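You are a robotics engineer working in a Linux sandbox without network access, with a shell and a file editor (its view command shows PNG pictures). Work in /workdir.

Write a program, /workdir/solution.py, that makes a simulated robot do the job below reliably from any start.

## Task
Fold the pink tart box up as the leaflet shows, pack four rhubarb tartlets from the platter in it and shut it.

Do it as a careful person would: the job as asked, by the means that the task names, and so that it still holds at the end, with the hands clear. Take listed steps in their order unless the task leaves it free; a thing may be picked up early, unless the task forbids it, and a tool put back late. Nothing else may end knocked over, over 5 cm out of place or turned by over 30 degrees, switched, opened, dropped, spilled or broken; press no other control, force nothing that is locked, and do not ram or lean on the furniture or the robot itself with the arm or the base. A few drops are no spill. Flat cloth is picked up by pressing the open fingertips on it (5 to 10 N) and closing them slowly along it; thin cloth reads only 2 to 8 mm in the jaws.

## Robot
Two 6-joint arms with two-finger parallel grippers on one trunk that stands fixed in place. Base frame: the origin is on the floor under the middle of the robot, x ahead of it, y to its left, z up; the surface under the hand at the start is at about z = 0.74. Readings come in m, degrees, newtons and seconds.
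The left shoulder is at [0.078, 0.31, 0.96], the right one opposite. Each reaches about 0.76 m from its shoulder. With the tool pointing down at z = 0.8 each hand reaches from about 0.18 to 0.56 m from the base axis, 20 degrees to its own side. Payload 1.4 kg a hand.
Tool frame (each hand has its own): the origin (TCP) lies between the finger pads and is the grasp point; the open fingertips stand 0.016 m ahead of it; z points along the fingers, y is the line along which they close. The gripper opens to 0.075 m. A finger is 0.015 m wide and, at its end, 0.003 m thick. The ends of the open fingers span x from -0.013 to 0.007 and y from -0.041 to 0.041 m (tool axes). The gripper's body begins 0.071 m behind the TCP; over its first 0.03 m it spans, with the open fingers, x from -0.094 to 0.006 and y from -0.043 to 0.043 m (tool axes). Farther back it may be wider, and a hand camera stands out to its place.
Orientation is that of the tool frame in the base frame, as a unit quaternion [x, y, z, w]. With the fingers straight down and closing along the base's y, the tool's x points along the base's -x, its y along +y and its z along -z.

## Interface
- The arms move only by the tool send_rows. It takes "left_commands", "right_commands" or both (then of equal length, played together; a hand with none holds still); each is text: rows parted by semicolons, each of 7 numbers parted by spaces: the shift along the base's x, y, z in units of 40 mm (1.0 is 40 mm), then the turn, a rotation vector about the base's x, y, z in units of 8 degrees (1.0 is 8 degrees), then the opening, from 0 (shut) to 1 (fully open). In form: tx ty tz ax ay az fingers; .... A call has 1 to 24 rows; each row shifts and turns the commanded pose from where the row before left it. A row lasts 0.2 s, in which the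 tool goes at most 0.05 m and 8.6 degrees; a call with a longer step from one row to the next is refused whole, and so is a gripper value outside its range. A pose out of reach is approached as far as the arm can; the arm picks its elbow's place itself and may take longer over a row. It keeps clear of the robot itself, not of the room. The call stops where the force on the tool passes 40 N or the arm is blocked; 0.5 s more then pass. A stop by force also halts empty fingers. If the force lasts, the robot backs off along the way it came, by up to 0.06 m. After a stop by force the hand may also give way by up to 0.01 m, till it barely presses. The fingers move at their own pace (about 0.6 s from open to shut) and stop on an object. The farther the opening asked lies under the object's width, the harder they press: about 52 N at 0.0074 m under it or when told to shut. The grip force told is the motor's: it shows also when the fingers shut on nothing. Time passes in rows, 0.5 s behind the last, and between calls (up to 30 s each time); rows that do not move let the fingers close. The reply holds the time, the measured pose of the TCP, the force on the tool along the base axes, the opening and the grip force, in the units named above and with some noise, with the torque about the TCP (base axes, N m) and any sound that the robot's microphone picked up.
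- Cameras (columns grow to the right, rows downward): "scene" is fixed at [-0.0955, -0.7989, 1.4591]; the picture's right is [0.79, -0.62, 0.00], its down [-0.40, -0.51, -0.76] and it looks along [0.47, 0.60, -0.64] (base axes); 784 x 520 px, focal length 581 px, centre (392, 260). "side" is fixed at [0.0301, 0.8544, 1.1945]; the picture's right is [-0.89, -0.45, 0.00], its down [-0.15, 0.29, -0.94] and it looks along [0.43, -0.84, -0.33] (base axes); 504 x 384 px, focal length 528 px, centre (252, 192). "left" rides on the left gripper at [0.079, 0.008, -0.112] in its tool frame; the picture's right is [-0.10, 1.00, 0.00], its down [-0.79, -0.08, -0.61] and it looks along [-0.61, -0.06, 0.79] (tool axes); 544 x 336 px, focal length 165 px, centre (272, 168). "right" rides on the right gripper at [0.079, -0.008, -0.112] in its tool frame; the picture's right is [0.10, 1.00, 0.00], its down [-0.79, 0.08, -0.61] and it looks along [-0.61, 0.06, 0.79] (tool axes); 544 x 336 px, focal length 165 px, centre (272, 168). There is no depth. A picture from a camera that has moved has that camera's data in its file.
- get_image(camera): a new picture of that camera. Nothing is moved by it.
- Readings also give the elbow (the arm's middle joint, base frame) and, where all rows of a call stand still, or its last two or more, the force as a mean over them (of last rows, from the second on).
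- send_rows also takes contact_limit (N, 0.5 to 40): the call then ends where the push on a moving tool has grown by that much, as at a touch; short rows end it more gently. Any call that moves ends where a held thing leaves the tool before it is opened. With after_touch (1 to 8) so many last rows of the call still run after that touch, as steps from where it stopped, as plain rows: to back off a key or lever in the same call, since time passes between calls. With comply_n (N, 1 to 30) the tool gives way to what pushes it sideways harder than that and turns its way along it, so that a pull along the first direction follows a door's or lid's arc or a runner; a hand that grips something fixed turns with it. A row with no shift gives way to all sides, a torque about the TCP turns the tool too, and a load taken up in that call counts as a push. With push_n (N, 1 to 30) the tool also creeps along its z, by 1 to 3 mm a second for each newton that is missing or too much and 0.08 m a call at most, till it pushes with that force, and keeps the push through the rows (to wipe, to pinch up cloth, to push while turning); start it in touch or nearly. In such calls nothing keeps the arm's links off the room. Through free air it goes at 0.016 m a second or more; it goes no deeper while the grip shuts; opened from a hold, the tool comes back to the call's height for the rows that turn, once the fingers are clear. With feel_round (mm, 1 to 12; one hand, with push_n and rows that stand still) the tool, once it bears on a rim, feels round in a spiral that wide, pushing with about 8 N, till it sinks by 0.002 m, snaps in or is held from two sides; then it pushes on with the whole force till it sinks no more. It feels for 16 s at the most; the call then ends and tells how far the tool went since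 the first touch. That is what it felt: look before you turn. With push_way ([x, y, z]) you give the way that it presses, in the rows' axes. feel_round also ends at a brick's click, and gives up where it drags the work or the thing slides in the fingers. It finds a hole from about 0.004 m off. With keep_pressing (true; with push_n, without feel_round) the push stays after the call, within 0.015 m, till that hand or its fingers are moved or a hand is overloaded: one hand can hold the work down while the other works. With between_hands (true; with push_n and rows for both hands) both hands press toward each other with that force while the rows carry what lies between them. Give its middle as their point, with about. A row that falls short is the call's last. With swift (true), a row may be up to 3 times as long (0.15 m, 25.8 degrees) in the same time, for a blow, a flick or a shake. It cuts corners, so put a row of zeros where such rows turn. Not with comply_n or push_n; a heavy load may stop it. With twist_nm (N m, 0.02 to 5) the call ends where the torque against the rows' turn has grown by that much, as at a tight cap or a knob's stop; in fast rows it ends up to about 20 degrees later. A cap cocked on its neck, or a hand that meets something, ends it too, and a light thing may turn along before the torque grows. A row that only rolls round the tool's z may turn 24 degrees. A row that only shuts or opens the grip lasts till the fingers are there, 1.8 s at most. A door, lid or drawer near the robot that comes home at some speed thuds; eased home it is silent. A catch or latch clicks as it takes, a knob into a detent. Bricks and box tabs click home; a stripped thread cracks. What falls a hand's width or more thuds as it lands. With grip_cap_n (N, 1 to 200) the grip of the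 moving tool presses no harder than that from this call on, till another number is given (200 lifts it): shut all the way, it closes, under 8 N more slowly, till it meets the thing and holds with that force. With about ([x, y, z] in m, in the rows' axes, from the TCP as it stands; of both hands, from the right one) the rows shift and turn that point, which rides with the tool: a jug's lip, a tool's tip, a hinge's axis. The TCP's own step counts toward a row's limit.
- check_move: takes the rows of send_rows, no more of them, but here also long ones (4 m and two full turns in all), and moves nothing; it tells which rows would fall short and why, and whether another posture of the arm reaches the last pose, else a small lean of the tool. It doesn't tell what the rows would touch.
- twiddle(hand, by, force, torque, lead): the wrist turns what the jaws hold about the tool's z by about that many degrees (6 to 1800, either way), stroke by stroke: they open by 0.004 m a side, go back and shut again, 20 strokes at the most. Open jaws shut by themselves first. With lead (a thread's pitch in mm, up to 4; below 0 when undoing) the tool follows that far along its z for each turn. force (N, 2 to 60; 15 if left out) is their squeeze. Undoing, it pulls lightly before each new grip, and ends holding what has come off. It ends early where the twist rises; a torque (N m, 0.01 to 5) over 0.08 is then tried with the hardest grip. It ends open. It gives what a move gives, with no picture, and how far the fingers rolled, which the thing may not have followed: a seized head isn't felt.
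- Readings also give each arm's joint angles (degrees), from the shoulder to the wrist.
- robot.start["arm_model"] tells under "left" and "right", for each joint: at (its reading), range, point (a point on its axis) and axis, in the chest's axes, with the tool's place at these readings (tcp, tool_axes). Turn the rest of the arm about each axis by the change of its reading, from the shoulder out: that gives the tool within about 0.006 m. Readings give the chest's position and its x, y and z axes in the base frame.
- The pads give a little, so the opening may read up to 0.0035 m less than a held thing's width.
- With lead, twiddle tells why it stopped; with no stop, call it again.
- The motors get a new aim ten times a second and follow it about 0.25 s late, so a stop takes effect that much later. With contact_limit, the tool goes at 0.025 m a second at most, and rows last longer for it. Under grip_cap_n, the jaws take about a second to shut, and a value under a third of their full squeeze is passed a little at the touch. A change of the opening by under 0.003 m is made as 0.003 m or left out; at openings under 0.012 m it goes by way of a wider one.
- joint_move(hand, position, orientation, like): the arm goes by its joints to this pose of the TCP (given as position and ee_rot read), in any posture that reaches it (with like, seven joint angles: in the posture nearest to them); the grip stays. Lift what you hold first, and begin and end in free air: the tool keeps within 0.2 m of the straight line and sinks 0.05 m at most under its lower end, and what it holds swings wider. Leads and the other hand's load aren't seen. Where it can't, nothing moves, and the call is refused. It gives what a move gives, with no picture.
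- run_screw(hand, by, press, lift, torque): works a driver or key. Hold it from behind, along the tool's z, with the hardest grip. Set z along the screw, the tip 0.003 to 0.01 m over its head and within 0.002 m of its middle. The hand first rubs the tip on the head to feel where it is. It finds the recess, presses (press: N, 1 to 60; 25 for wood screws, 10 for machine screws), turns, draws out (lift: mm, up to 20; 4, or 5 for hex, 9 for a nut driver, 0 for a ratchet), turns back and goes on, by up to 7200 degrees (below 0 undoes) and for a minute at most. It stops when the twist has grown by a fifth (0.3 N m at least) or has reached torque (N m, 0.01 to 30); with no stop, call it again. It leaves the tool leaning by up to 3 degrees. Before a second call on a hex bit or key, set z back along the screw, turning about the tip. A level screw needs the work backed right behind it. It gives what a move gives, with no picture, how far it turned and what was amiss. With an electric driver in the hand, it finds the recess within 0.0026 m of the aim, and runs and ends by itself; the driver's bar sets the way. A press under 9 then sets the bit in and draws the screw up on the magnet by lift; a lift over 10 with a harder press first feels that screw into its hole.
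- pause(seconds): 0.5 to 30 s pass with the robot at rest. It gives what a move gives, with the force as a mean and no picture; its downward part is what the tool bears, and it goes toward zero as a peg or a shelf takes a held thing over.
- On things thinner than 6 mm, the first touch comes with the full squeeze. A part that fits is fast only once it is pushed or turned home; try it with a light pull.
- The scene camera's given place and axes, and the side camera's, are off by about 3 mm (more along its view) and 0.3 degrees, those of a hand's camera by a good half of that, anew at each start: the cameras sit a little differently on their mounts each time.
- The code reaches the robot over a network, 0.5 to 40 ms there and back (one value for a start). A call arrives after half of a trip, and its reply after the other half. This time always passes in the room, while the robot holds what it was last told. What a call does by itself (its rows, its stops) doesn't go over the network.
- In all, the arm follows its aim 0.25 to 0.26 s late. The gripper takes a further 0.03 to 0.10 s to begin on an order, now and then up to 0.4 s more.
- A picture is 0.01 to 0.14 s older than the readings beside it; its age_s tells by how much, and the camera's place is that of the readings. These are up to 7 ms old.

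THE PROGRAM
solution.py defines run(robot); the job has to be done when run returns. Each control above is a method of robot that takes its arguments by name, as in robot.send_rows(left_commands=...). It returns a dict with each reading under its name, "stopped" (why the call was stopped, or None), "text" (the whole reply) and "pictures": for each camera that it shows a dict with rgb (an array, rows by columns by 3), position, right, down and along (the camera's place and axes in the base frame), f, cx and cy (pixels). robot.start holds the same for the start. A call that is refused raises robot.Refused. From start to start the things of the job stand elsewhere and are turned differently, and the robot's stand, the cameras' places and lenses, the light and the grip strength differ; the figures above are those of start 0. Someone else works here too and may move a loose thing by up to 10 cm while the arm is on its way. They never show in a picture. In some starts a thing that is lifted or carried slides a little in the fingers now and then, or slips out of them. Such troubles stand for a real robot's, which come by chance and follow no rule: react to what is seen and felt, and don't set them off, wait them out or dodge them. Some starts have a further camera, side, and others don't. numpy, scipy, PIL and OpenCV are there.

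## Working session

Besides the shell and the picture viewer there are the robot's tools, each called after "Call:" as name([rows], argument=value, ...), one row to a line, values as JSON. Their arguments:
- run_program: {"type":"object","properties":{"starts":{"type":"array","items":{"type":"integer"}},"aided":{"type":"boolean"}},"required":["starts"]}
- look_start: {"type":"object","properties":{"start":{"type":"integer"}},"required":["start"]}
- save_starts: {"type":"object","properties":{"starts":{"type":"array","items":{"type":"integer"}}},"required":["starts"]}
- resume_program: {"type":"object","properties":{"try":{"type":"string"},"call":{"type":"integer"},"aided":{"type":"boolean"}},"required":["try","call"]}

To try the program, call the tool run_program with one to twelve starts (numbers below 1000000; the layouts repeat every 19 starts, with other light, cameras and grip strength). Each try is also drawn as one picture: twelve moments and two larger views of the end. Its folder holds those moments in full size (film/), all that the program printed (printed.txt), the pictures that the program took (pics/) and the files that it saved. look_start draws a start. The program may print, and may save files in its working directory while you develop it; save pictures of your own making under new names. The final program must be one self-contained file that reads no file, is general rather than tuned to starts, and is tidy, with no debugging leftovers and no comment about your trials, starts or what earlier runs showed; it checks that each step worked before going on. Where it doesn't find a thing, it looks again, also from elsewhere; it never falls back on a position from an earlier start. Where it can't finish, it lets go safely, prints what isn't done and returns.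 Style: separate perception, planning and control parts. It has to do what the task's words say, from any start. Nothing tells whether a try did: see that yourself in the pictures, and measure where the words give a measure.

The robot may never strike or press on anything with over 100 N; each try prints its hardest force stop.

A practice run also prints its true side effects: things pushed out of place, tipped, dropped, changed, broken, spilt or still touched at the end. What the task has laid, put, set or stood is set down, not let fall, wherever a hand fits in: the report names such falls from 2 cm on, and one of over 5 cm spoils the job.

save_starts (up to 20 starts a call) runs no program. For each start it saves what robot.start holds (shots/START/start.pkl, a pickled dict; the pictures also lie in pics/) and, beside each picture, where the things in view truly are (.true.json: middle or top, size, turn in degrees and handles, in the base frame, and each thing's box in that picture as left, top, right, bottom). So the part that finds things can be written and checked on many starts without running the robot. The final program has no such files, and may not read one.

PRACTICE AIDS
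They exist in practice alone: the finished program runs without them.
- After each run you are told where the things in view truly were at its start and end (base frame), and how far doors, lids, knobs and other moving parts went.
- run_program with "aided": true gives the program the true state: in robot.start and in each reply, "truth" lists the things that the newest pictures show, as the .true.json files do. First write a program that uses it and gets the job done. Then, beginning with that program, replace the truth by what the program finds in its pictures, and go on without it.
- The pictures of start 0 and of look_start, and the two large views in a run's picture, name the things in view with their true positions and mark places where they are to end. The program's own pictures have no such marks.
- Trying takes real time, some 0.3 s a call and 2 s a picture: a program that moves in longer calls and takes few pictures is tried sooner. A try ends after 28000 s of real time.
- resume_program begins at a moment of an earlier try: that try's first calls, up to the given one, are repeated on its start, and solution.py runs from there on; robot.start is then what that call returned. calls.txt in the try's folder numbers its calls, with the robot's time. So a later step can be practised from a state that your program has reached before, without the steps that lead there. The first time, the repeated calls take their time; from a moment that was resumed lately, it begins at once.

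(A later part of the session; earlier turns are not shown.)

```bash
cd /workdir && cat src/e_plan2.py
```

```text
BITE, GAPE = 0.024, 0.032
PINCH_PUSH, PIN_PUSH, FLATTEN_PUSH = 26, 24, 15


def hinge_grips(name, leans=(12, 24), places=(0, 0.025, -0.025)):
    """Tool rotations and hinge points from which a panel with a level hinge is worked."""
    panel = ROLL if name == "inner" else PANELS[name]
    return [Stroke(side, 0.3 * (lean / leans[-1]) ** 2 + 2 * abs(along),
                   [n for n in NAMES if name in lineage(n)] + lineage(name), name=name, panel=panel,
                   rotation=turn_deg(panel.outward, lean) @ upright_tool(flip * panel.outward),
                   hinge=panel.pivot + along * np.abs(panel.axis))
            for side, flip, lean, along in itertools.product(
                SIDES, (1, -1), [0, *leans, *np.negative(leans)], places)]


def pinch_pose(stroke, tilt, width, inset):
    """The inner fingertip stands on the card, `inset` inside a panel's hinge."""
    panel = stroke.panel
    return tool_at(turn_deg(panel.axis, tilt) @ stroke.rotation,
                   stroke.hinge - inset * panel.outward + CARD / 2 * Z,
                   fingertip(stroke.rotation, width, -panel.outward))


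def outer_pose(stroke, tilt, width, out, up=-CARD / 2):
    """The outer fingertip is `out` beyond a panel's hinge and `up` above it."""
    panel = stroke.panel
    return tool_at(turn_deg(panel.axis, tilt) @ stroke.rotation,
                   stroke.hinge + out * panel.outward + up * Z,
                   fingertip(stroke.rotation, width, panel.outward))


def span_poses(stroke, tips):
    """Tool poses and openings for pairs of inner and outer fingertip places (out, up)."""
    inner, outer = np.swapaxes(tips, 0, 1)
    out, up = (outer - inner).T
    widths, tilts = np.hypot(out, up), np.degrees(np.arctan2(up, out))
    return np.array([outer_pose(stroke, *row) for row in np.c_[tilts, widths, outer]]), widths


def on_face(degrees, radius):
    """A point (out from the hinge, up) on the outer face of a panel."""
    return (radius * heading(degrees) + CARD / 2 * heading(degrees - 90))[:2]


def clasp_pose(stroke, degrees, bite=BITE, tilt=0.0):
    """Tool pose and opening with a raised panel's rim `bite` up the outer finger and the
    inner fingertip on its face."""
    panel, slant = stroke.panel, np.radians(degrees - tilt)
    rim = apply(about(stroke.hinge, panel.axis, degrees),
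                stroke.hinge + panel.depth * panel.outward - CARD / 2 * Z)
    width = (bite * np.cos(slant) + CARD) / np.sin(slant)
    on_tool = fingertip(stroke.rotation, width, panel.outward) - bite * Z
    return tool_at(turn_deg(panel.axis, tilt) @ stroke.rotation, rim, on_tool), width


def face_pose(stroke, degrees):
    """The jaws hold a panel flat between them."""
    return clasp_pose(stroke, degrees, BITE, degrees - 90)[0]


def pinch_step(angles, name):
    """Pinch a flat panel up and clasp it."""
    strokes = hinge_grips(name)
    for stroke in strokes:
        stroke.tilt = 48 if name == "inner" else 36
        down = outer_pose(stroke, -4, FULL_OPEN, stroke.panel.depth + 0.009)
        stroke.through([shifted(down, 0.07 * Z), down, pinch_pose(stroke, stroke.tilt, 0.05, 0),
                        face_pose(stroke, 90)],
                       [FULL_OPEN, FULL_OPEN, 0.06, 0.03], [0, PINCH_PUSH, PINCH_PUSH, 0])
    return Step(angles, strokes)


def crease_step(angles, name, degrees):
    """Clasp a raised panel and bend it past upright."""
    strokes = hinge_grips(name)
    for stroke in strokes:
        stroke.degrees = degrees
        down, back = clasp_pose(stroke, 35)[0], face_pose(stroke, 82)
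        stroke.through([shifted(down, 0.07 * Z), down, face_pose(stroke, degrees), backed(back, 0.06)],
                       [FULL_OPEN, FULL_OPEN, 0, 0.03])
    return Step(angles, strokes)


def flatten_step(angles, name, degrees):
    """One fingertip holds the card down while the other lays a standing panel over on it."""
    strokes = hinge_grips(name)
    depth = PANELS[name].depth
    inner = np.array([-depth - 0.004, CARD / 2])
    outers = [inner + FULL_OPEN * heading(tilt)[:2] for tilt in (4, 12)]
    outers += [on_face(*point) for point in np.linspace((90, 0.55 * depth), (degrees, 0.7 * depth), 8)]
    for stroke in strokes:
        stroke.degrees = degrees
        stroke.way, stroke.widths = span_poses(stroke, [(inner, outer) for outer in outers])
        stroke.through([shifted(stroke.way[0], 0.07 * Z), *stroke.way[[0, 5, -1]]],
                       stroke.widths[[0, 0, 5, -1]], [0] + [FLATTEN_PUSH] * 3)
    return Step(angles, strokes)


def hold_strokes(name, degrees, places=(0, 0.05, -0.05)):
    """Take a standing panel by its faces."""
    strokes = hinge_grips(name, (20, 40), places)
    for stroke in strokes:
        grip = face_pose(stroke, degrees)
        stroke.through([backed(grip, 0.06), grip], [GAPE, 0.01])
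    return strokes


def pin_strokes(spots):
    """The shut fingertips hold card down on the table."""
    strokes = []
    for side, spot, yaw, lean in itertools.product(SIDES, spots, range(-90, 91, 30), (0, 25, 50)):
        rotation = leaning(yaw, lean)
        down = tool_at(rotation, (*spot, CARD / 2), fingertip(rotation))
        strokes.append(Stroke(side, 0.004 * lean, kind="pin").through(
            [shifted(down, 0.075 * Z), down], 0, [0, PIN_PUSH]))
    return strokes


def ear_seat(wall, degrees, angles):
    """The spot on a back ear's upper edge on which a fingertip holds its side wall."""
    ear = f"{wall} back ear"
    return apply(panel_frames({wall: degrees, ear: angles[ear]})[ear], 0.13 * PANELS[wall].outward - 0.135 * Y)


def straddle_strokes(angles):
    """The open fingertips stand on both back ears, which keeps both side walls upright."""
    near, far = (ear_seat(wall, 92, angles) for wall in ("near", "far"))
    strokes = []
    for side, flip, lean in itertools.product(SIDES, (1, -1), (8, 16)):
        rotation = turn_deg(X, lean) @ upright_tool(flip * unit((far - near) * (1, 1, 0)))
        down = tool_at(rotation, (near + far) / 2)
        strokes.append(Stroke(side, lean / 60, ["near back ear", "far back ear"], kind="straddle").through(
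            [shifted(down, 0.06 * Z), down], FULL_OPEN, [0, 18]))
    return strokes


def ear_pose(stroke, degrees):
    return panel_frames({stroke.wall: stroke.upright, stroke.name: degrees})[stroke.name] @ stroke.grip


def ear_step(angles, name):
    """Take an ear from above by its faces and twist it in."""
    ear, strokes = PANELS[name], []
    wall = PANELS[ear.parent]
    spot = wall.pivot + 0.03 * wall.outward + (EAR_Y + 0.04) * ear.outward
    locked = angles["front"] > 80
    for side, flip, upright, lean, degrees in itertools.product(
            SIDES, (1, -1), (89,) if locked else (86, 80), (0, 12, -12), (159,) if locked else (159, 146, 130)):
        rotation = np.array([np.cross(flip * Z, -wall.outward), flip * Z, -wall.outward]).T
        stroke = Stroke(side, abs(lean) / 60 + (159 - degrees) / 40, lineage(name), name=name,
                        wall=ear.parent, upright=upright, degrees=degrees,
                        grip=tool_at(turn_deg(Z, lean) @ rotation, spot, (-0.008, 0, TIP)))
        tools = [ear_pose(stroke, a) for a in np.linspace(max(angles[name], -12), degrees, 5)]
        strokes.append(stroke.through([backed(tools[0], 0.05), *tools, backed(tools[2], 0.06)], 0.03))
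    other = "far" if ear.parent == "near" else "near"
    places = [0.055] + [0.12] * bool(angles[f"{other} front ear"] < 8)
    return Step(angles, strokes, tray_holds(angles) if locked else hold_strokes(other, angles[other] + 3, places)
                + hold_strokes("inner", slope_of("inner", angles) + 3, (0, 0.06, -0.06)))


# Angles of the front wall and of the roll on it while the hand that holds the roll lifts both.
FRONT_LIFT = [(0, 68), (14, 70), (28, 64), (40, 54), (20, 60)]
# Ways of the outer fingertip (tilt, distance out from the hinge, height): from under the
# front wall till that stands, and from behind the half-raised wall till that stands.
FRONT_SHOVE = [(-45, 0.085, 0.08), (-45, 0.07, 0.003), (-45, 0.039, 0.005), (-45, 0.034, 0.02),
               (-45, 0.0, 0.04), (-45, 0.04, 0.04), (-45, 0.085, 0.08)]
FRONT_PUSH = [(-52, 0.09, 0.07), (-52, 0.038, 0.02), (-52, 0.002, 0.036)]
# The inner fingertip strokes the inner wall in and down, which draws the top strip over:
# its distance out from the hinge, its height, and the height of the outer fingertip.
FRONT_ROLL = [(-0.023, 0.072, 0.037), (-0.025, 0.06, 0.036), (-0.027, 0.049, 0.034),
              (-0.029, 0.033, 0.027), (-0.022, 0.015, 0.015), (-0.011, 0.009, 0.009)]


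def lift_step(angles):
    """Lift the front wall by the inner wall and push it upright from below."""
    strokes, front = hinge_grips("inner", (15, 30), (0,)), PANELS["front"]
    for stroke in strokes:
        lift = [about(front.pivot, front.axis, wall) @ face_pose(stroke, roll) for wall, roll in FRONT_LIFT]
        stroke.lift = np.array([backed(lift[0], 0.05), *lift, backed(lift[-1], 0.05)])
        stroke.panel, stroke.hinge = front, front.pivot
        stroke.shove = np.array([outer_pose(stroke, tilt, FULL_OPEN, *at) for tilt, *at in FRONT_SHOVE])
        stroke.through([*stroke.lift, *stroke.shove], 0.05)
    return Step(angles, strokes, pin_strokes([(0, -0.03)]))


def roll_step(angles):
    """Push the front wall upright, roll the inner wall in and press it home with the palm."""
    strokes = []
    for stroke in hinge_grips("front", (12,), (0.045, -0.045)):
        if stroke.rotation[0, 0] * stroke.hinge[0] < 0:
            continue
        stroke.shove = np.array([outer_pose(stroke, tilt, FULL_OPEN, *at) for tilt, *at in FRONT_PUSH])
        stroke.roll, stroke.widths = span_poses(stroke, [((out, up), on_face(90, height)) for out, up, height in FRONT_ROLL])
        upright = upright_tool(stroke.rotation[:, 1])
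        stroke.seat = np.array([
            tool_at(upright @ turn_deg(Y, lean), stroke.hinge - 0.0035 * Y + height * Z, (-0.011, 0, TIP))
            for lean, height in ((10, 0.012), (18, 0.012), (25, 0.012))])
        stroke.away = np.array([stroke.seat[1], backed(stroke.seat[0], 0.06)])
        stroke.touches += ["near front ear", "far front ear", "near", "far"]
        strokes.append(stroke.through([*stroke.shove, *stroke.roll, *stroke.seat, *stroke.away], 0.05))
    return Step(angles, strokes, straddle_strokes(angles))


# Degrees of the lid's way: at the first the back wall stands, at the second the hands change over.
LID_UP, LID_HANDED = 104, 150


def lid_angles(degrees):
    """The back wall rises first, then the lid goes over; 180 degrees is shut."""
    back = np.interp(degrees, (0, 25, LID_UP), (0, 25, 90))
    return {"back": back, "lid": degrees - back}


def lid_frame(degrees):
    return panel_frames(lid_angles(degrees))["lid"]


def tray_holds(angles):
    """Grips on the locked walls that leave the lid room to go past upright."""
    sides = [stroke for wall in ("near", "far") for stroke in hold_strokes(wall, 88, (0.05, 0.072))]
    fronts = hold_strokes("front", 90)
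    for stroke in fronts:
        stroke.through([shifted(tool, -0.0035 * Y) for tool in stroke.tools], stroke.width).cost += 0.6
    return clear_of_card(sides + fronts, {**angles, **lid_angles(LID_UP + 10)})


# Angles of the back wall and the lid while the hand on the flap lifts both.
BACK_LIFT = [(0, 0), (8, 8), (20, 12), (36, 12), (52, 12), (66, 12), (46, 6), (26, 0)]


def back_step(angles):
    """Lift the lid by its flap, which bends the back wall up."""
    strokes = hinge_grips("flap", (15, 30, 45), (0, -0.04))
    for stroke in strokes:
        grip = face_pose(stroke, angles["flap"] + 5)
        tools = [panel_frames({"back": back, "lid": lid})["lid"] @ grip for back, lid in BACK_LIFT]
        stroke.through([backed(tools[0], 0.06), *tools, backed(tools[-1], 0.06)], 0.04)
    return Step(angles, strokes, tray_holds(angles))


def lid_pose(stroke, degrees):
    """The shut fingers touch the outside of the lid, and slide toward its hinge as it goes down."""
    lid, over = lid_frame(degrees), np.interp(degrees, (LID_UP, LID_HANDED), (0, 1))
    lean = np.interp(degrees, (70, LID_HANDED), (stroke.lean, 35))
    rotation = leaning(stroke.yaw + 35 * over, lean) @ turn_deg(Z, stroke.roll)
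    tool = tool_at(rotation, apply(lid, (0.03 * over - 0.056, 0.07 * over + 0.03 - FLAP_Y, -CARD / 2)))
    centres, radii = gripper_centres(inverse(lid) @ tool, 0.0), GRIPPER[:, 3]
    beside = np.maximum(PANELS["lid"].outside_by(centres), 0)
    above = beside < radii
    depth = (centres[above, 2] + np.sqrt(radii[above] ** 2 - beside[above] ** 2)).max() + CARD / 2
    return shifted(tool, -depth * lid[:3, 2])


def lid_step(angles, degrees=LID_HANDED):
    """Push the back wall upright and the lid on over the box."""
    strokes, start = [], slope_of("lid", angles) - 3
    for yaw, lean, roll in itertools.product((-20, 0, 20, 40), (50, 60, 70), (70, 90)):
        stroke = Stroke("right", abs(yaw - 10) / 100 + abs(lean - 60) / 100, NAMES, yaw=yaw, lean=lean, roll=roll)
        tools = [lid_pose(stroke, a) for a in np.linspace(start, degrees, 8)]
        strokes.append(stroke.through([backed(tools[0], 0.06), *tools], 0.0))
    if degrees <= LID_UP:
        return Step(angles, strokes, tray_holds(angles))
    return Step(angles, strokes, clear_of_card(stop_strokes("left", -0.045, 1), {**angles, **lid_angles(degrees + 5)}))


def stop_strokes(side, x, end):
    """The shut fingertips stand against the front wall (end 1) or the back wall (end -1)."""
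    strokes = []
    for yaw, lean, roll in itertools.product((45, 65, 90), (25, 40, 55), (0, 30, 60, 90)):
        tool = tool_at(leaning(-end * yaw, lean) @ turn_deg(Z, -end * roll), (x, end * END_Y, 0.033))
        centres = gripper_centres(tool, 0.0)
        beyond = END_Y + CARD / 2 - (end * centres[:, 1] - GRIPPER[:, 3])[centres[:, 2] < WALL].min()
        tool = shifted(tool, end * beyond * Y)
        strokes.append(Stroke(side, abs(lean - 45) / 100, ["front", "back"], kind="stop").through(
            [shifted(tool, (0, end * 0.065, 0.04)), shifted(tool, end * 0.012 * Y), tool], 0.0))
    return strokes


# One fingertip keeps the lid down while the other folds the flap in behind the front wall:
# degrees of the lid's way and of the flap, and how far from its hinge the flap is touched.
TUCK = [(160, 52, 0.033), (160, 72, 0.032), (160, 90, 0.031), (161, 107, 0.03),
        (166, 107, 0.028), (171, 105, 0.023)]


def tuck_step(angles):
    """Tuck the flap in and press the lid shut."""
    def point(degrees, flap=0, beyond=-0.028):
        frame = panel_frames({**lid_angles(degrees), "flap": flap})["flap"]
        return apply(frame, (0, -FLAP_Y - beyond, -CARD / 2))[1:] - (END_Y, 0)

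    def spanning(degrees, tilt, width):
        return point(degrees), point(degrees) + width * heading(tilt)[:2]

    tips = [spanning(LID_HANDED, -20, FULL_OPEN), spanning(160, -20, FULL_OPEN), spanning(160, -6, FULL_OPEN),
            *[(point(at[0]), point(*at)) for at in TUCK],
            spanning(173, -20, 0.04), spanning(175, -11, 0.055), spanning(180, -11, 0.06)]
    strokes = [stroke for stroke in hinge_grips("front", (15, 30), (0, -0.025)) if stroke.side == "left"]
    for stroke in strokes:
        stroke.way, stroke.widths = span_poses(stroke, tips)
        stroke.touches = NAMES
        stroke.through([backed(stroke.way[0], 0.04), *stroke.way], [FULL_OPEN, *stroke.widths])
    return Step({**angles, **lid_angles(160)}, strokes, stop_strokes("right", 0, -1))


# Places of the tartlets on the floor of the box, the back row first.
SPOTS = np.array([(x, y - 0.002, CARD / 2) for y in (-0.035, 0.035) for x in (0.035, -0.035)])
LEANS = (0, 12, 24, 34)
TART_OPENING, CARRY_HEIGHT = 0.065, 0.068


def tart_pose(yaw, lean, spot):
    """The pads are on the rim of a tartlet that stands on a spot."""
    return tool_at(leaning(yaw, lean), spot + 0.021 * Z, (-0.003, 0, 0.005))


def pack_step(angles, spot, grasps):
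    """Set a tartlet down in the box; `grasps` are the hands and leans that can pick it up."""
    strokes, frames = [], panel_frames(angles)
    others = SPOTS[length(SPOTS - spot) > 0.03]
    for (side, lean), yaw in itertools.product(grasps, range(-180, 180, 15)):
        down = tart_pose(yaw, lean, spot)
        centres = gripper_centres(down, TART_OPENING)
        room = (np.minimum(box_distance(centres, frames, NAMES[1:]), tart_distance(centres, others)) - GRIPPER[:, 3]).min()
        if room > 0.002:
            stroke = Stroke(side, lean / 100 - 60 * min(room, 0.008), yaw=yaw, lean=lean)
            strokes.append(stroke.through([shifted(down, CARRY_HEIGHT * Z), down], TART_OPENING))
    return Step(angles, strokes)


def pick_strokes(spot):
    """Take a tartlet that stands on a spot (box frame)."""
    strokes = []
    for side, lean, yaw in itertools.product(SIDES, LEANS, range(-180, 180, 15)):
        down = tart_pose(yaw, lean, spot)
        strokes.append(Stroke(side, kind="pick", yaw=yaw, lean=lean).through(
            [shifted(down, (CARRY_HEIGHT - spot[2]) * Z), down]))
    return strokes
```

```bash
cd /workdir && cat src/f_control.py src/g_moves.py
```

```text
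# =====================================================================================
# Control
# =====================================================================================

ROW_TIME = 0.2
WRIST_DELAY = np.array([0, 0, 0, 0.1, 0.1, 0.1])


class Hand:
    """One arm: its readings, its aim, and how far friction keeps each joint from its aim."""

    def __init__(self, side, tracker, reply):
        self.side, self.tracker, self.model = side, tracker, tracker.arms[side]
        self.motors, self.direction = None, np.zeros(6)
        self.read(reply)
        self.aim = self.motors.copy()
        self.lead = np.zeros(6)
        self.friction = np.radians([[0.27, 1.45, 0.95, 1.0, 0.95, 0.8]] * 2)
        self.opening = self.width
        self.goal = self.q
        self.holding = None
        self.adrift = False
        self.extra = np.zeros(6)

    def read(self, reply):
        side = self.side
        motors = np.radians(reply[f"{side}_joint angles"])[Arm.JOINTS]
        tool, jac = self.model.jacobian(motors)
        rest = np.array(reply[f"{side}_position"]) - tool[:3, 3]
        motors += jac[:3].T @ np.linalg.solve(jac[:3] @ jac[:3].T + 0.04 * np.eye(3), rest)
        if self.motors is not None:
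            change = motors - self.motors
            change[np.abs(change) < np.radians(0.12)] = 0
            self.direction = np.clip(self.direction + change / np.radians(0.2), -1, 1)
            self.tracker.arm_moved(side, change)
        self.motors = motors
        self.width = reply[f"{side}_gripper_width"]
        self.force = np.array(reply[f"{side}_ft_force"])

    @property
    def arm(self):
        return self.tracker.arm(self.side)

    @property
    def q(self):
        return self.motors + self.tracker.joint_error(self.side, self.motors, self.direction)

    @property
    def pose(self):
        return self.arm.forward(self.q)

    @property
    def target(self):
        return self.arm.forward(self.goal)

    def lag(self, tool):
        """How far the fingertips are from those of a tool pose."""
        return length(apply(self.pose, TIPS) - apply(tool, TIPS))

    def aims(self, path, pushes=None, at=TIPS):
        """Motor aims that make the arm follow true joint angles and push with given forces."""
        result, before = [], self.goal
        for k, q in enumerate(path):
            change, before = q - before, q
            moving = np.abs(change) > np.radians(0.04)
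            self.lead = np.where(moving, np.sign(change), self.lead)
            push = np.zeros(3) if pushes is None else pushes[k]
            lead, load = self.lead * (length(push) < 8), self.arm.strain(q, push, at)
            drag = np.where(lead > 0, self.friction[0], self.friction[1]) * lead
            ahead = (path[k + 1] - q) / ROW_TIME * WRIST_DELAY if k + 1 < len(path) else 0
            result.append(q - self.tracker.joint_error(self.side, q, lead) + drag + load + ahead)
        self.goal = path[-1]
        return result

    def learn_friction(self):
        """After a free move, the distance of each joint from its aim is its friction."""
        lag = (self.aim - self.motors) * self.lead
        for j in np.flatnonzero(self.lead * self.direction > 0.5):
            row = 0 if self.lead[j] > 0 else 1
            self.friction[row, j] += 0.4 * (np.clip(lag[j], -0.003, 0.045) - self.friction[row, j])

    def rows(self, aims, openings):
        rows = []
        for aim, opening in zip(aims, openings):
            step = difference(self.model.forward(self.aim), self.model.forward(aim))
            values = [*step[:3] / 0.04, *np.degrees(step[3:]) / 8, min(1, opening / FULL_OPEN)]
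            rows.append(" ".join(f"{v:.5f}" for v in values))
            self.aim, self.opening = aim, opening
        return ";".join(rows)


class Rig:
    """Both arms and the cameras."""

    def __init__(self, robot):
        self.robot = robot
        start = robot.start
        chest = pose(np.array(start["chest axes"]).T, np.round(start["chest position"], 3))
        self.tracker = Tracker({s: Arm(start["arm_model"][s], chest) for s in SIDES})
        self.hands = {side: Hand(side, self.tracker, start) for side in SIDES}
        self.reply, self.heard = start, ""

    def take(self, reply):
        self.reply = reply
        self.heard += reply.get("heard") or ""
        for hand in self.hands.values():
            hand.read(reply)

    def picture(self, name, data=None):
        data = data or self.robot.get_image(camera=name)["pictures"][name]
        picture = Picture(data)
        picture.name = name
        picture.joints = {s: (h.motors.copy(), h.direction.copy()) for s, h in self.hands.items()}
        picture.widths = {s: h.width for s, h in self.hands.items()}
        centres, radii = map(np.concatenate, zip(*(h.arm.balls(h.q, h.width) for h in self.hands.values())))
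        picture.hide(centres, radii + 0.003, self.tracker.camera(picture)[0])
        return picture

    def send(self, hand, aims, opening=None, tries=3, **options):
        """Send motor aims, one a row; long steps are split. False if the arm was stopped."""
        openings = np.broadcast_to(hand.opening if opening is None else opening, len(aims))
        steps, before = [], hand.aim
        for aim, width in zip(aims, openings):
            aim = np.clip(aim, hand.model.low + 0.005, hand.model.high - 0.005)
            step = difference(hand.model.forward(before), hand.model.forward(aim))
            count = 1 + int(max(np.linalg.norm(step[:3]) / 0.048, np.linalg.norm(step[3:]) / 0.145))
            steps += [(before + (aim - before) * (i + 1) / count, width) for i in range(count)]
            before = aim
        for first in range(0, len(steps), 24):
            rows = hand.rows(*zip(*steps[first:first + 24]))
            self.take(self.robot.send_rows(**{f"{hand.side}_commands": rows}, **options))
            stop = self.reply["stopped"] or ""
            if stop or "out of reach" in self.reply["text"]:
                hand.aim, hand.goal = hand.motors.copy(), hand.q
                other = self.other(hand)
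                if stop:
                    hand.adrift = other.adrift = True
                    kept, other.aim = other.aim, other.motors.copy()
                    if other.holding and tries:
                        self.send(other, [kept], tries=0)
                row = re.search(r"row (\d+)", stop)
                if row and tries > 1 and "force" not in stop:
                    left = steps[first + int(row[1]) - ("held thing" in stop):]
                    return bool(left) and self.send(hand, *zip(*left), tries - 1, **options)
                return False
        return True

    def anchor(self, hand):
        """After a stop the commanded pose is not known; a joint move sets it anew."""
        tool = hand.model.forward(hand.motors)
        hand.aim, hand.adrift = hand.motors.copy(), False
        self.take(self.robot.joint_move(
            hand=hand.side, position=tool[:3, 3].tolist(),
            orientation=Rotation.from_matrix(tool[:3, :3]).as_quat().tolist(),
            like=np.insert(np.degrees(hand.motors), 2, 0).tolist()))
        hand.goal = hand.q

    def follow(self, hand, path, opening=None, pushes=None, rest=0, firmly=False, at=TIPS, **options):
        if not firmly:
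            hand.extra = np.zeros(6)
        aims = [aim + hand.extra for aim in hand.aims(path, pushes, at)]
        openings = list(np.broadcast_to(hand.opening if opening is None else opening, len(aims)))
        done = self.send(hand, aims + aims[-1:] * rest, openings + openings[-1:] * rest, **options)
        hand.goal = path[-1] if done else hand.q
        return done

    def settle(self, hand, goal, tolerance=0.0018, tries=4):
        """Work the fingertips in free air up to a pose; the sticky big joints move least."""
        for _ in range(tries):
            hand.learn_friction()
            tool, jac = hand.arm.jacobian(hand.q)
            error = apply(goal, TIP * Z) - apply(tool, TIP * Z)
            if np.linalg.norm(error) < tolerance:
                break
            hand.goal = hand.q
            if np.linalg.norm(error) > 0.007:
                target = hand.arm.solve(goal)[0]
            else:
                ease = np.array([0.3, 0, 0.6, 1, 1, 0])
                step = ease * (jac[:3].T @ np.linalg.solve(
                    jac[:3] * ease @ jac[:3].T + 3e-4 * np.eye(3), error))
                target = hand.q + step * (np.abs(step) > np.radians(0.08))
            self.nudge(hand, target - hand.q)
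        hand.goal = hand.q

    def nudge(self, hand, change):
        lead = np.where(change != 0, np.sign(change), hand.lead)
        fresh = hand.motors + change + np.where(lead > 0, *hand.friction) * lead
        self.send(hand, [np.where(change != 0, fresh, hand.aim)] * 2)
        hand.lead = lead

    def glide(self, hand, tools, opening=None, push=None, step=0.01, degrees=6.0, **options):
        """Straight lines through poses, with one opening and push for all or one for each."""
        tools = np.reshape(tools, (-1, 4, 4))
        pushes = np.broadcast_to(0.0 if push is None else push, (len(tools), 3))
        legs = [line(a, b, step, degrees) for a, b in zip([hand.target, *tools], tools)]
        before = [hand.target, *itertools.chain(*legs)][-2]
        last = difference(before, tools[-1])
        if length(last[:3]) + 0.18 * length(last[3:]) > 0.008:
            legs[-1][-1:] = [moved(before, share * last) for share in (0.55, 0.85, 1)]
        counts = [len(leg) for leg in legs]
        path, margin = hand.arm.solve(np.concatenate(legs))
        if margin.min() < -12:
            raise Stuck(f"the {hand.side} hand does not reach")
        path = np.clip(path, hand.arm.low, hand.arm.high)
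        if np.ndim(opening):
            before = [hand.opening, *opening]
            opening = np.concatenate([np.linspace(a, b, n + 1)[1:] * (b > 0)
                                      for a, b, n in zip(before, opening, counts)])
        return self.follow(hand, path, opening, np.repeat(pushes, counts, 0), **options)

    def insist(self, hand, tool, opening=None, push=None, most=14, tolerance=0.004, tries=2):
        """Reach a pose against a springy load by aiming beyond it, with `most` newtons."""
        for _ in range(tries):
            if not self.glide(hand, tool, opening, push, firmly=True):
                return False
            hand.extra = hand.extra + hand.goal - hand.q
            jacobian = hand.arm.jacobian(hand.q)[1]
            force = np.linalg.lstsq(jacobian[:3].T, hand.extra * Arm.STIFFNESS, rcond=None)[0]
            hand.extra *= min(1, most / (length(force) + 1e-9))
            if length(apply(hand.pose, TIP * Z) - apply(tool, TIP * Z)) < tolerance:
                return True
        return False

    def grip(self, hand, opening, rows=2, **options):
        return self.send(hand, [hand.aim] * rows, opening, **options)

    def wait(self, seconds):
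        self.take(self.robot.pause(seconds=seconds))

    def other(self, hand):
        return self.hands[SIDES[1 - SIDES.index(hand.side)]]


SET_TIME = 3.5  # seconds that a crease takes to set


class Moves:
    """Free travel, and the small motions that the steps are made of."""

    def __init__(self, rig, eyes, planner):
        self.rig, self.eyes, self.planner, self.tracker = rig, eyes, planner, rig.tracker

    def travel(self, hand, tool, opening=None):
        other = self.rig.other(hand)
        if hand.adrift:
            self.rig.anchor(hand)
        end, margin = hand.arm.solve(tool)
        if margin < -2:
            raise Stuck(f"the {hand.side} hand does not reach")
        width = max(hand.width, opening or 0)
        stops = self.planner.route(hand.side, hand.goal, end, width, self.planner.standing(other))
        path = [q for a, b in zip([hand.goal, *stops], stops) for q in joint_path(hand.arm, a, b)]
        if not self.rig.follow(hand, path, opening):
            raise Stuck(f"the {hand.side} arm was stopped")

    def park(self, hand):
        outward = np.sign(hand.model.points[0, 1]) * 25
        spot = hand.model.points[0] + 0.24 * heading(outward) + 0.06 * Z
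        if length(hand.pose[:3, 3] - spot) > 0.03:
            self.travel(hand, pose(turn_deg(Z, outward) @ DOWN, spot))

    def reach(self, stroke, opening=FULL_OPEN):
        """Bring a hand to the first pose of its stroke, with the other arm out of the way."""
        hand = self.rig.hands[stroke.side]
        other = self.rig.other(hand)
        balls = other.arm.balls(other.q, other.width)
        if not other.holding and gap(balls, self.planner.sweep(stroke, self.tracker.box)[0]) < 0.08:
            self.park(other)
        self.travel(hand, self.tracker.box @ stroke.tools[0], opening)
        return hand

    def begin(self, stroke, opening=FULL_OPEN):
        """Reach for a stroke, and see from there that the box is still where it was."""
        hand, before = self.reach(stroke, opening), self.tracker["place"]
        self.eyes.look(hand.side)
        if length((self.tracker["place"] - before) * (1, 1, 0.15)) > 0.02:
            raise Stuck("the box has been moved")
        return hand

    def press(self, hand, tool, force, sideways=0, tolerance=0.0025):
        """Set the fingertips down at a pose and lean on them."""
        rig = self.rig
        rig.glide(hand, shifted(tool, 0.008 * Z), step=0.015)
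        rig.settle(hand, shifted(tool, 0.007 * Z), tolerance)
        rig.glide(hand, shifted(tool, -0.003 * Z), step=0.006, grip_cap_n=200)
        if not rig.glide(hand, [hand.pose] * 3, push=[-0.45 * force * Z, -0.8 * force * Z, sideways - force * Z]):
            raise Stuck("the push was stopped")

    def let_off(self, hand):
        """Ease a push before lifting, so that the hand does not spring."""
        here, hand.holding = hand.pose, None
        self.rig.glide(hand, here, push=-3 * Z, rest=1)
        self.rig.glide(hand, [shifted(here, 0.006 * Z), shifted(here, 0.075 * Z)], step=0.02)

    def let_go(self, hand, opening=GAPE):
        hand.holding = None
        self.rig.glide(hand, [hand.target] * 2 + [backed(hand.target, 0.07)], opening, step=0.02)

    def seize(self, hand, tool):
        """Take a panel by its faces."""
        self.rig.glide(hand, tool, step=0.015)
        if hand.lag(tool) > 0.012:
            raise Stuck("a finger has landed on the card")
        self.rig.grip(hand, 0.0, grip_cap_n=200)
        self.check_grip(hand)

    @staticmethod
    def check_grip(hand):
        if hand.width < 0.0008:
            raise Stuck("the jaws are empty")

    def carried(self, hand, grip):
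        """The box has gone along with a hand that had the pose `grip` in the box frame."""
        rotation = hand.pose[:3, :3] @ grip[:3, :3].T
        rotation = turn(Z * np.arctan2(rotation[1, 0] - rotation[0, 1], rotation[0, 0] + rotation[1, 1]))
        self.box_at(pose(rotation, apply(hand.pose, TIPS) - rotation @ apply(grip, TIPS)))

    def box_at(self, box):
        self.tracker.expect_box([*box[:2, 3], np.arctan2(box[1, 0], box[0, 0])], 0.005)

    def clasp(self, hand, stroke, rest, degrees, force):
        """Shut the jaws on a slanting panel, which stands it up. Returns their way."""
        rig, panel, box = self.rig, stroke.panel, self.tracker.box
        bite = min(BITE, panel.depth * np.sin(np.radians(rest)) - CARD)
        first = box @ clasp_pose(stroke, rest, bite)[0]
        rig.glide(hand, [shifted(hand.target, 0.008 * Z), shifted(first, 0.008 * Z), first], FULL_OPEN,
                  np.outer([0, 0, bite < BITE], -3 * Z), degrees=8)
        slants = np.linspace(1 / np.tan(np.radians(rest)), 1 / np.tan(np.radians(degrees)), 7)
        way = [clasp_pose(stroke, np.degrees(np.arctan2(1, slant)), bite) for slant in slants]
        tools, widths = map(np.array, zip(*way))
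        rig.glide(hand, box @ tools, np.where(widths > 0.011, widths - 0.004, 0), -force * Z,
                  step=0.02, rest=1, grip_cap_n=200)
        self.check_grip(hand)
        self.carried(hand, tools[-1])
        return tools, widths

    def move_box(self, goal):
        """Slide the box toward a pose by one of its side walls."""
        planner, box, angles = self.planner, self.tracker.box, self.tracker.angles
        way = np.array(line(box, goal, 0.02, 6))
        strokes = [s for name in ("near", "far") if angles[name] > 20 for s in hold_strokes(name, 86)]
        strokes = planner.ranked(clear_of_card(strokes, angles), box)
        reaches = [(np.minimum.accumulate(planner.rate(s, way)) > 0).sum() for s in strokes]
        if not any(reaches):
            raise Stuck("no hand can slide the box")
        stroke, goal = strokes[np.argmax(reaches)], way[max(reaches) - 1]
        self.park(self.rig.other(self.rig.hands[stroke.side]))
        if angles[stroke.name] < 70:
            hand = self.begin(stroke)
            self.clasp(hand, stroke, angles[stroke.name], 90, 2)
        else:
            hand = self.begin(stroke, GAPE)
            self.seize(hand, self.tracker.box @ face_pose(stroke, (angles[stroke.name] + 88) / 2))
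        grip = inverse(self.tracker.box) @ hand.pose
        self.rig.glide(hand, [box @ grip for box in line(self.tracker.box, goal, 0.015, 4)], push=-2 * Z, step=0.04)
        self.carried(hand, grip)
        self.let_go(hand)
        self.eyes.look(hand.side)

    def hold(self, stroke):
        """Steady the box by one of its panels, or by standing on it."""
        if stroke.kind == "straddle":
            return self.square_up(stroke)
        hand = self.begin(stroke, stroke.width[0])
        tool = self.tracker.box @ stroke.tools[1]
        if stroke.kind == "pin":
            self.press(hand, tool, stroke.push[1], tolerance=0.005)
        elif stroke.kind == "stop":
            self.rig.glide(hand, self.tracker.box @ stroke.tools[1:], rest=1)
        else:
            self.seize(hand, tool)
            self.rig.glide(hand, tool, push=-2.5 * Z)
        hand.holding = stroke
        return hand

    def square_up(self, stroke):
        """One hand holds a side wall upright till the other stands on both back ears."""
        rig, planner, tracker = self.rig, self.planner, self.tracker
        grips = [s for wall in ("near", "far") for s in hold_strokes(wall, 91, (0.065, 0.04)) if s.side != stroke.side]
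        grips = planner.ranked(clear_of_card(grips, tracker.angles), tracker.box, planner.sweep(stroke, tracker.box))
        if not grips:
            raise Stuck("no hand reaches a side wall")
        helper = self.hold(grips[0])
        tracker.expect_crease(grips[0].name, 90, 2)
        hand = self.begin(stroke)
        box, angles, loose = tracker.box, tracker.angles, "near" if grips[0].name == "far" else "far"
        tools = [box @ shifted(stroke.tools[1], ear_seat(loose, a, angles) - ear_seat(loose, 92, angles))
                 for a in np.linspace(angles[loose], 92, 4)]
        rig.glide(hand, shifted(tools[0], 0.008 * Z), step=0.015)
        rig.settle(hand, shifted(tools[0], 0.007 * Z), 0.0025)
        rig.glide(hand, tools, push=-2 * Z, step=0.005, rest=1)
        rig.glide(hand, [hand.pose] * 2, push=np.outer((0.5, 1), -stroke.push[1] * Z))
        if hand.pose[2, 3] < tools[-1][2, 3] - 0.012:
            raise Stuck("the fingertips have missed the back ears")
        hand.holding = stroke
        tracker.expect_creases({"near": 91, "far": 91}, 2)
        self.let_go(helper)
        return hand

    def release(self):
        for hand in self.rig.hands.values():
            if hand.holding and hand.holding.push.any():
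                self.let_off(hand)
            elif hand.holding:
                stroke, hand.holding = hand.holding, None
                away = hand.target @ inverse(stroke.tools[-1]) @ stroke.tools[0]
                self.rig.glide(hand, [hand.target] * 2 + [away], stroke.width[0], step=0.02)

    def withdraw(self):
        """Stop pushing, let go and back both hands out of the box, the working hand first."""
        rig, to_box, frames = self.rig, inverse(self.tracker.box), panel_frames(self.tracker.angles)
        for hand in sorted(rig.hands.values(), key=lambda hand: bool(hand.holding)):
            tips = apply(to_box @ hand.pose, TIPS)
            if hand.holding or min(tips[2] - WALL, box_distance(tips, frames)) < 0.02:
                rig.follow(hand, [hand.q] * 2)
                self.let_go(hand, max(hand.width + 0.008, GAPE))
        for hand in rig.hands.values():
            if hand.adrift:
                rig.anchor(hand)

    def prepare(self, step, later=()):
        """Get the box to where a step can be done and have it steadied. Returns the stroke."""
        planner, tracker = self.planner, self.tracker
        for hand in self.rig.hands.values():
            if hand.holding and any(np.allclose(h.tools, hand.holding.tools, atol=0.1) for h in step.holders or []):
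                strokes = [s for s in step.strokes if s.side != hand.side]
                for stroke in planner.ranked(strokes, tracker.box, planner.standing(hand)):
                    return stroke
        self.release()
        for _ in range(4):
            choice = planner.choose(step, tracker.box, 0.1)
            if choice:
                if choice[1]:
                    self.hold(choice[1])
                return choice[0]
            later = list(later)
            self.move_box(planner.best_place([step, *later]))
        raise Stuck("the hands do not reach")
```

```bash
cd /workdir && cat src/h_folds.py src/i_job.py
```

```text
class Folds(Moves):
    """The motions that fold the box."""

    def raise_panel(self, stroke):
        """Lift a panel off the table: squeeze it from rim to hinge, tilt the hand and clasp it."""
        rig, panel, hand = self.rig, stroke.panel, self.begin(stroke)
        box, width = self.tracker.box, panel.depth + 0.003
        outward = box[:3, :3] @ panel.outward
        self.press(hand, box @ outer_pose(stroke, -2.2, FULL_OPEN, panel.depth + 0.008), PINCH_PUSH, -3 * outward)
        self.tracker.doubt(stroke.name)
        widths = np.arange(width - 0.0025, FULL_OPEN - 0.003, 0.0031)[::-1]
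        if not rig.send(hand, [hand.aim] * len(widths), widths):
            raise Stuck("the squeeze was stopped")
        tip = apply(inverse(box) @ hand.pose, fingertip(stroke.rotation, hand.width, panel.outward))
        box = shifted(box, ((tip - panel.pivot) @ panel.outward - panel.depth) * outward)
        rig.glide(hand, [box @ pinch_pose(stroke, t, width, 0.003) for t in np.arange(0, stroke.tilt + 1, 3)],
                  push=-PINCH_PUSH * Z - 3 * outward)
        rig.glide(hand, box @ pinch_pose(stroke, stroke.tilt, width + 0.01, 0), width + 0.01, -4 * Z, rest=1)
        self.box_at(box)
        tools, widths = self.clasp(hand, stroke, 13, 70, 4)
        rig.glide(hand, self.tracker.box @ tools[[-2, -3]], widths[[-2, -3]], step=0.008)
        rig.glide(hand, [hand.target] * 2 + [self.tracker.box @ stroke.tools[0]], FULL_OPEN, step=0.02)
        self.see(hand, {stroke.name: 28})

    def see(self, hand, expected):
        self.tracker.expect_creases(expected, 6)
        self.eyes.look(hand.side)

    def crease(self, stroke):
        """Clasp a raised panel, bend it past upright and hold it there."""
        rig, hand, rest = self.rig, self.begin(stroke), rest_angle(stroke.degrees)

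        def bend(start, end):
            angles = np.linspace(start, end, 2 + int(abs(end - start) / 7))[1:]
            rig.glide(hand, [self.tracker.box @ face_pose(stroke, a) for a in angles], push=-4 * Z, degrees=8, rest=1)
            self.check_grip(hand)

        self.tracker.doubt(stroke.name)
        self.clasp(hand, stroke, min(slope_of(stroke.name, self.tracker.angles), 80), 90, 2)
        bend(90, stroke.degrees)
        rig.wait(SET_TIME)
        back = max(78, rest + 4)
        bend(stroke.degrees, back)
        self.carried(hand, face_pose(stroke, back))
        self.let_go(hand)
        self.see(hand, {"top": 5, "inner": rest - 8} if stroke.name == "inner" else {stroke.name: rest})

    def flatten(self, stroke):
        rig, hand = self.rig, self.begin(stroke)
        self.press(hand, self.tracker.box @ stroke.way[0], FLATTEN_PUSH)
        self.tracker.doubt(stroke.name)
        box = self.tracker.box
        way = shifted(box, apply(hand.pose, TIPS) - apply(box @ stroke.way[0], TIPS)) @ stroke.way
        if not rig.glide(hand, way[1:], stroke.widths[1:], -FLATTEN_PUSH * Z, step=0.003, rest=1):
            raise Stuck("the push was stopped")
        rig.wait(SET_TIME)
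        rig.glide(hand, way[-3::-2], stroke.widths[-3::-2], -FLATTEN_PUSH * Z, step=0.005, rest=1)
        self.let_off(hand)
        self.see(hand, {stroke.name: rest_angle(stroke.degrees) - 3})

    def fold_ear(self, stroke):
        rig, name, hand = self.rig, stroke.name, self.begin(stroke, 0.04)
        box, angles, grip = self.tracker.box, self.tracker.angles, stroke.tools[1]
        slant = 0.036 * np.radians(stroke.upright - angles[stroke.wall]) * PANELS[stroke.wall].outward
        self.tracker.doubt(name)
        rig.glide(hand, box @ shifted(grip, slant), step=0.015)
        rig.glide(hand, [hand.target, box @ grip], 0.0, rest=2, grip_cap_n=200)
        self.check_grip(hand)
        rest = rest_angle(stroke.degrees)
        there, back = (np.arange(stroke.degrees, end, -7.5) for end in (max(angles[name], -12), rest))
        rig.glide(hand, [box @ ear_pose(stroke, a) for a in there[::-1]], degrees=8.2, rest=1)
        rig.wait(SET_TIME)
        self.check_grip(hand)
        rig.glide(hand, [box @ ear_pose(stroke, a) for a in back], degrees=8.2, rest=1)
        self.let_go(hand)
        self.see(hand, {name: rest - 2})

    def swing(self, hand, stroke, tilt, radius, lift):
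        """Push the half-raised front wall upright with the outer fingertip, harder if it lags."""
        box, panel, angles = self.tracker.box, stroke.panel, np.linspace(45, 90, 7)
        for force in (4, 6, 8):
            tools = [box @ outer_pose(stroke, tilt, hand.width, *on_face(a, radius)) for a in angles]
            pushes = [force * box[:3, :3] @ turn_deg(panel.axis, a) @ Z * (1, 1, lift) for a in angles]
            self.rig.glide(hand, tools, push=pushes, rest=1)
            tip = apply(inverse(box) @ hand.pose, fingertip(stroke.rotation, hand.width, Y)) - panel.pivot
            reached, angles = np.degrees(np.arctan2(tip[2], tip[1] - CARD / 2)), [90, 90]
            if reached > 84:
                break
        return reached

    def lift_front(self, stroke):
        """Lift the front wall by the inner wall, then push it upright from below."""
        rig, tracker, hand = self.rig, self.tracker, self.begin(stroke, 0.04)
        if tracker.angles["front"] < 12:
            way = tracker.box @ stroke.lift
            self.seize(hand, way[1])
            tracker.doubt("front")
            for tool in way[2:-2]:
                rig.insist(hand, tool)
            rig.wait(SET_TIME)
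            self.check_grip(hand)
            rig.glide(hand, way[-2], rest=1)
            rig.glide(hand, way[[-2, -2, -1]], GAPE, step=0.02)
            self.see(hand, {"front": 20, "inner": tracker.angles["inner"]})
        way = tracker.box @ stroke.shove
        tracker.doubt("front")
        rig.glide(hand, way[:2], FULL_OPEN, step=0.02, degrees=8)
        rig.settle(hand, way[1], 0.003)
        rig.glide(hand, way[2], step=0.008)
        rig.glide(hand, way[3], push=2.5 * Z, step=0.008)
        reached = self.swing(hand, stroke, -45, 0.04, lift=1)
        rig.wait(SET_TIME)
        rig.glide(hand, way[-2:], step=0.015)
        self.see(hand, {"front": rest_angle(reached), "inner": tracker.angles["inner"]})

    def roll_in(self, stroke):
        """Push the front wall upright, roll the inner wall in and press its tabs home."""
        rig, hand = self.rig, self.begin(stroke)
        box, raised = self.tracker.box, 0
        self.tracker.doubt("front", "inner")
        rig.glide(hand, box @ stroke.shove[1], step=0.015)
        rig.settle(hand, box @ stroke.shove[1], 0.003)
        self.swing(hand, stroke, -52, 0.037, lift=0)
        rig.heard = ""
        for tool, width, down in zip(box @ stroke.roll, stroke.widths, (0, 3, 5, 7, 9, 12)):
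            raised += 0.6 * (hand.target[2, 3] - raised - hand.pose[2, 3])
            rig.glide(hand, shifted(tool, raised * Z), [width], -4 * box[:3, 1] - down * Z,
                      step=0.005, degrees=3, rest=1, grip_cap_n=200)
        rig.grip(hand, 0.0)
        if not 0.002 < hand.width < 0.015:
            raise Stuck("the inner wall has not gone down")
        clicks = self.seat(hand, stroke)
        rig.glide(hand, hand.pose, GAPE, rest=1)
        rig.glide(hand, box @ stroke.away, 0.04, step=0.02)
        if not clicks:
            raise Stuck("the tabs have not clicked")
        self.tracker.expect_creases(LOCKED, 2)
        self.eyes.look(hand.side)

    def seat(self, hand, stroke):
        """Press the roll down with the palm while the jaws work its tabs over the slots."""
        rig, box = self.rig, self.tracker.box
        rig.glide(hand, box @ stroke.seat, 0.016, np.outer((0, 3, 8), -Z) - 2 * box[:3, 1], degrees=4, rest=1, at=PALM)
        self.let_off(rig.other(hand))
        rig.grip(hand, 0.0)
        widths = [0] * 3 + [0.012, 0.012, 0.006] * 3 + [0.012] * 3
        for force in (28, 31, 34, 34):
            pushes = [force / 2] + [force] * (len(widths) - 3) + [force / 2 + 3, 6]
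            rig.follow(hand, [hand.q] * len(widths), widths, np.outer(pushes, -Z), at=PALM)
            if rig.heard.count("click") >= 2:
                break
        return rig.heard.count("click")

    def lift_back(self, stroke):
        rig, hand = self.rig, self.begin(stroke, 0.04)
        way = self.tracker.box @ stroke.tools
        self.seize(hand, way[1])
        self.tracker.doubt("back")
        rig.glide(hand, way[2:-3], step=0.025)
        rig.wait(SET_TIME)
        rig.glide(hand, way[-3:-1], step=0.025, rest=1)
        self.let_go(hand, 0.05)
        self.see(hand, {"back": 22, "lid": 0, "flap": self.tracker.angles["flap"]})

    def push_lid(self, hand, stroke, start, end):
        tools = [self.tracker.box @ lid_pose(stroke, a) for a in np.linspace(start, end, 2 + int(abs(end - start) / 5))]
        self.rig.glide(hand, tools, step=0.02, rest=1)
        if end > start and hand.lag(tools[-1]) > 0.015:
            self.rig.glide(hand, tools[::-1], step=0.02)
            self.tracker.doubt("back", "lid")
            raise Stuck("something is in the way of the lid")
        self.tracker.expect_creases(lid_angles(end), 3)

    def raise_back(self, stroke):
        hand = self.begin(stroke, 0.0)
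        self.push_lid(hand, stroke, slope_of("lid", self.tracker.angles) - 3, LID_UP)
        self.rig.wait(SET_TIME)
        self.push_lid(hand, stroke, LID_UP, 35)
        self.let_go(hand, 0.0)
        self.see(hand, {"back": 40, "lid": 4})

    def shut_lid(self, stroke):
        """One hand brings the lid over and then backs the box; the other tucks the flap in."""
        rig, tracker = self.rig, self.tracker
        strokes = self.planner.choose(tuck_step(tracker.angles), tracker.box)
        if not strokes:
            raise Stuck("no hand reaches the flap")
        pusher = self.begin(stroke, 0.0)
        self.push_lid(pusher, stroke, slope_of("lid", tracker.angles) - 3, LID_HANDED)
        self.release()
        pusher.holding = stroke
        self.tuck(*strokes)

    def tuck(self, stroke, backstop):
        rig, tracker, hand = self.rig, self.tracker, self.begin(stroke)
        other = rig.other(hand)
        rig.glide(hand, tracker.box @ stroke.way[:2], push=-0.7 * Z, rest=1)
        tracker.expect_creases(lid_angles(TUCK[0][0]), 2)
        hand.holding = stroke
        self.let_go(other, 0.0)
        self.hold(backstop)
        box, hand.holding = tracker.box, None
        tracker.doubt("lid", "flap")
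        pushes = [(0, 1), (0, 1), (1, 1), (2, 1), (3, 1), (3, 2), (3, 2), (0, 3), (0, 3), (0, 4)]
        for tool, width, (inward, down) in zip(box @ stroke.way[2:], stroke.widths[2:], pushes):
            rig.glide(hand, tool, [width], -inward * box[:3, 1] - down * Z, step=0.005, degrees=4, rest=1)
        self.let_off(hand)
        self.let_go(other, 0.0)
        self.see(hand, {"back": 90, "lid": 89, "flap": 90})


class Packing(Moves):
    """The motions that bring a tartlet into the box."""

    def pack(self, tartlet, pick, place):
        rig = self.rig
        self.park(rig.other(rig.hands[pick.side]))
        hand = self.reach(pick)
        seen = self.eyes.tartlets_near(hand.side, tartlet)
        if len(seen) == 0 or length(seen[0] - tartlet) > 0.02:
            raise Stuck("the tartlet is not where it was")
        above, down = (shifted(tool, seen[0] - tartlet) for tool in self.tracker.box @ pick.tools)
        rig.glide(hand, [shifted(down, 0.025 * Z), down], step=0.012)
        rig.settle(hand, down, 0.003, 2)
        rig.grip(hand, 0.0, grip_cap_n=4)
        arrived = rig.glide(hand, above, step=0.015) and rig.glide(hand, self.tracker.box @ place.tools[0], step=0.03)
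        if hand.width < TART_RADIUS:
            raise Stuck("the tartlet is not in the jaws")
        if arrived:
            self.eyes.look(hand.side)
            above, down = self.tracker.box @ place.tools
        rig.glide(hand, [above, shifted(down, -0.002 * Z)], step=0.01, rest=1)
        rig.glide(hand, [hand.target] * 2 + [above], TART_OPENING, step=0.015)


class Unfinished(Exception):
    """A step has failed in all its tries."""


class Job:
    """The steps of the leaflet in their order, each repeated until its result is seen."""
    EARS = ["near back ear", "far back ear", "far front ear", "near front ear"]

    def __init__(self, rig, eyes, table):
        self.rig, self.eyes, self.tracker = rig, eyes, rig.tracker
        self.planner = Planner(self.tracker, table)
        self.folds, self.packing = Folds(rig, eyes, self.planner), Packing(rig, eyes, self.planner)

    @property
    def angles(self):
        return self.tracker.angles

    def achieve(self, what, done, action, tries=4):
        for _ in range(tries):
            if done():
                return
            try:
                action()
            except (Stuck, self.rig.robot.Refused) as reason:
                print(f"{what}: {reason}")
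                self.folds.withdraw()
                self.eyes.look("left", "right", "scene")
        if not done():
            raise Unfinished(what)

    def fold_panel(self, name, degrees):
        folds = self.folds

        def action():
            if slope_of(name, self.angles) < 16:
                folds.raise_panel(folds.prepare(pinch_step(self.angles, name)))
            folds.crease(folds.prepare(crease_step(self.angles, name, degrees)))

        self.achieve(f"folding the {name} panel", lambda: slope_of(name, self.angles) > rest_angle(degrees) - 12, action)

    def fold_sides(self):
        def out_of_reach(name):
            return not self.planner.choose(pinch_step(self.angles, name), self.tracker.box, 0.1)

        for name in sorted(("near", "far"), key=out_of_reach):
            self.fold_panel(name, 135)
        self.fold_panel("inner", 120)

    def fold_ears(self, names=EARS, least=70):
        for k, name in enumerate(names):
            def action():
                later = (ear_step(self.angles, other) for other in names[k + 1:])
                self.folds.fold_ear(self.folds.prepare(ear_step(self.angles, name), later))

            self.achieve(f"folding the {name}", lambda: self.angles[name] > least, action)

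    def fold_front(self):
        folds = self.folds

        def action():
            if self.angles["front"] < 40:
                folds.lift_front(folds.prepare(lift_step(self.angles), [roll_step({**self.angles, "front": 50})]))
            folds.roll_in(folds.prepare(roll_step(self.angles)))

        self.achieve("locking the front wall", lambda: self.angles["front"] > 80, action)

    def fold_lid(self):
        folds = self.folds
        self.fold_ears(self.EARS[:2], 87)
        for name in ("near wing", "far wing"):
            self.fold_panel(name, 100)
            self.achieve(f"folding the {name}", lambda: self.angles[name] > 85,
                         lambda: folds.flatten(folds.prepare(flatten_step(self.angles, name, 161))))
        self.fold_panel("flap", 110)

    def fold_back(self):
        folds = self.folds

        def action():
            later = [lid_step({**self.angles, "back": 21, "lid": 0}), tuck_step(self.angles)]
            if slope_of("lid", self.angles) < 15:
                folds.lift_back(folds.prepare(back_step(self.angles), later))
            folds.raise_back(folds.prepare(lid_step(self.angles, LID_UP), later))
            folds.release()

        self.achieve("raising the back wall", lambda: self.angles["back"] > 31, action)

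    def shut(self):
        folds = self.folds
        self.achieve("shutting the lid", lambda: slope_of("lid", self.angles) > 172,
                     lambda: folds.shut_lid(folds.prepare(lid_step(self.angles), [tuck_step(self.angles)])))
```

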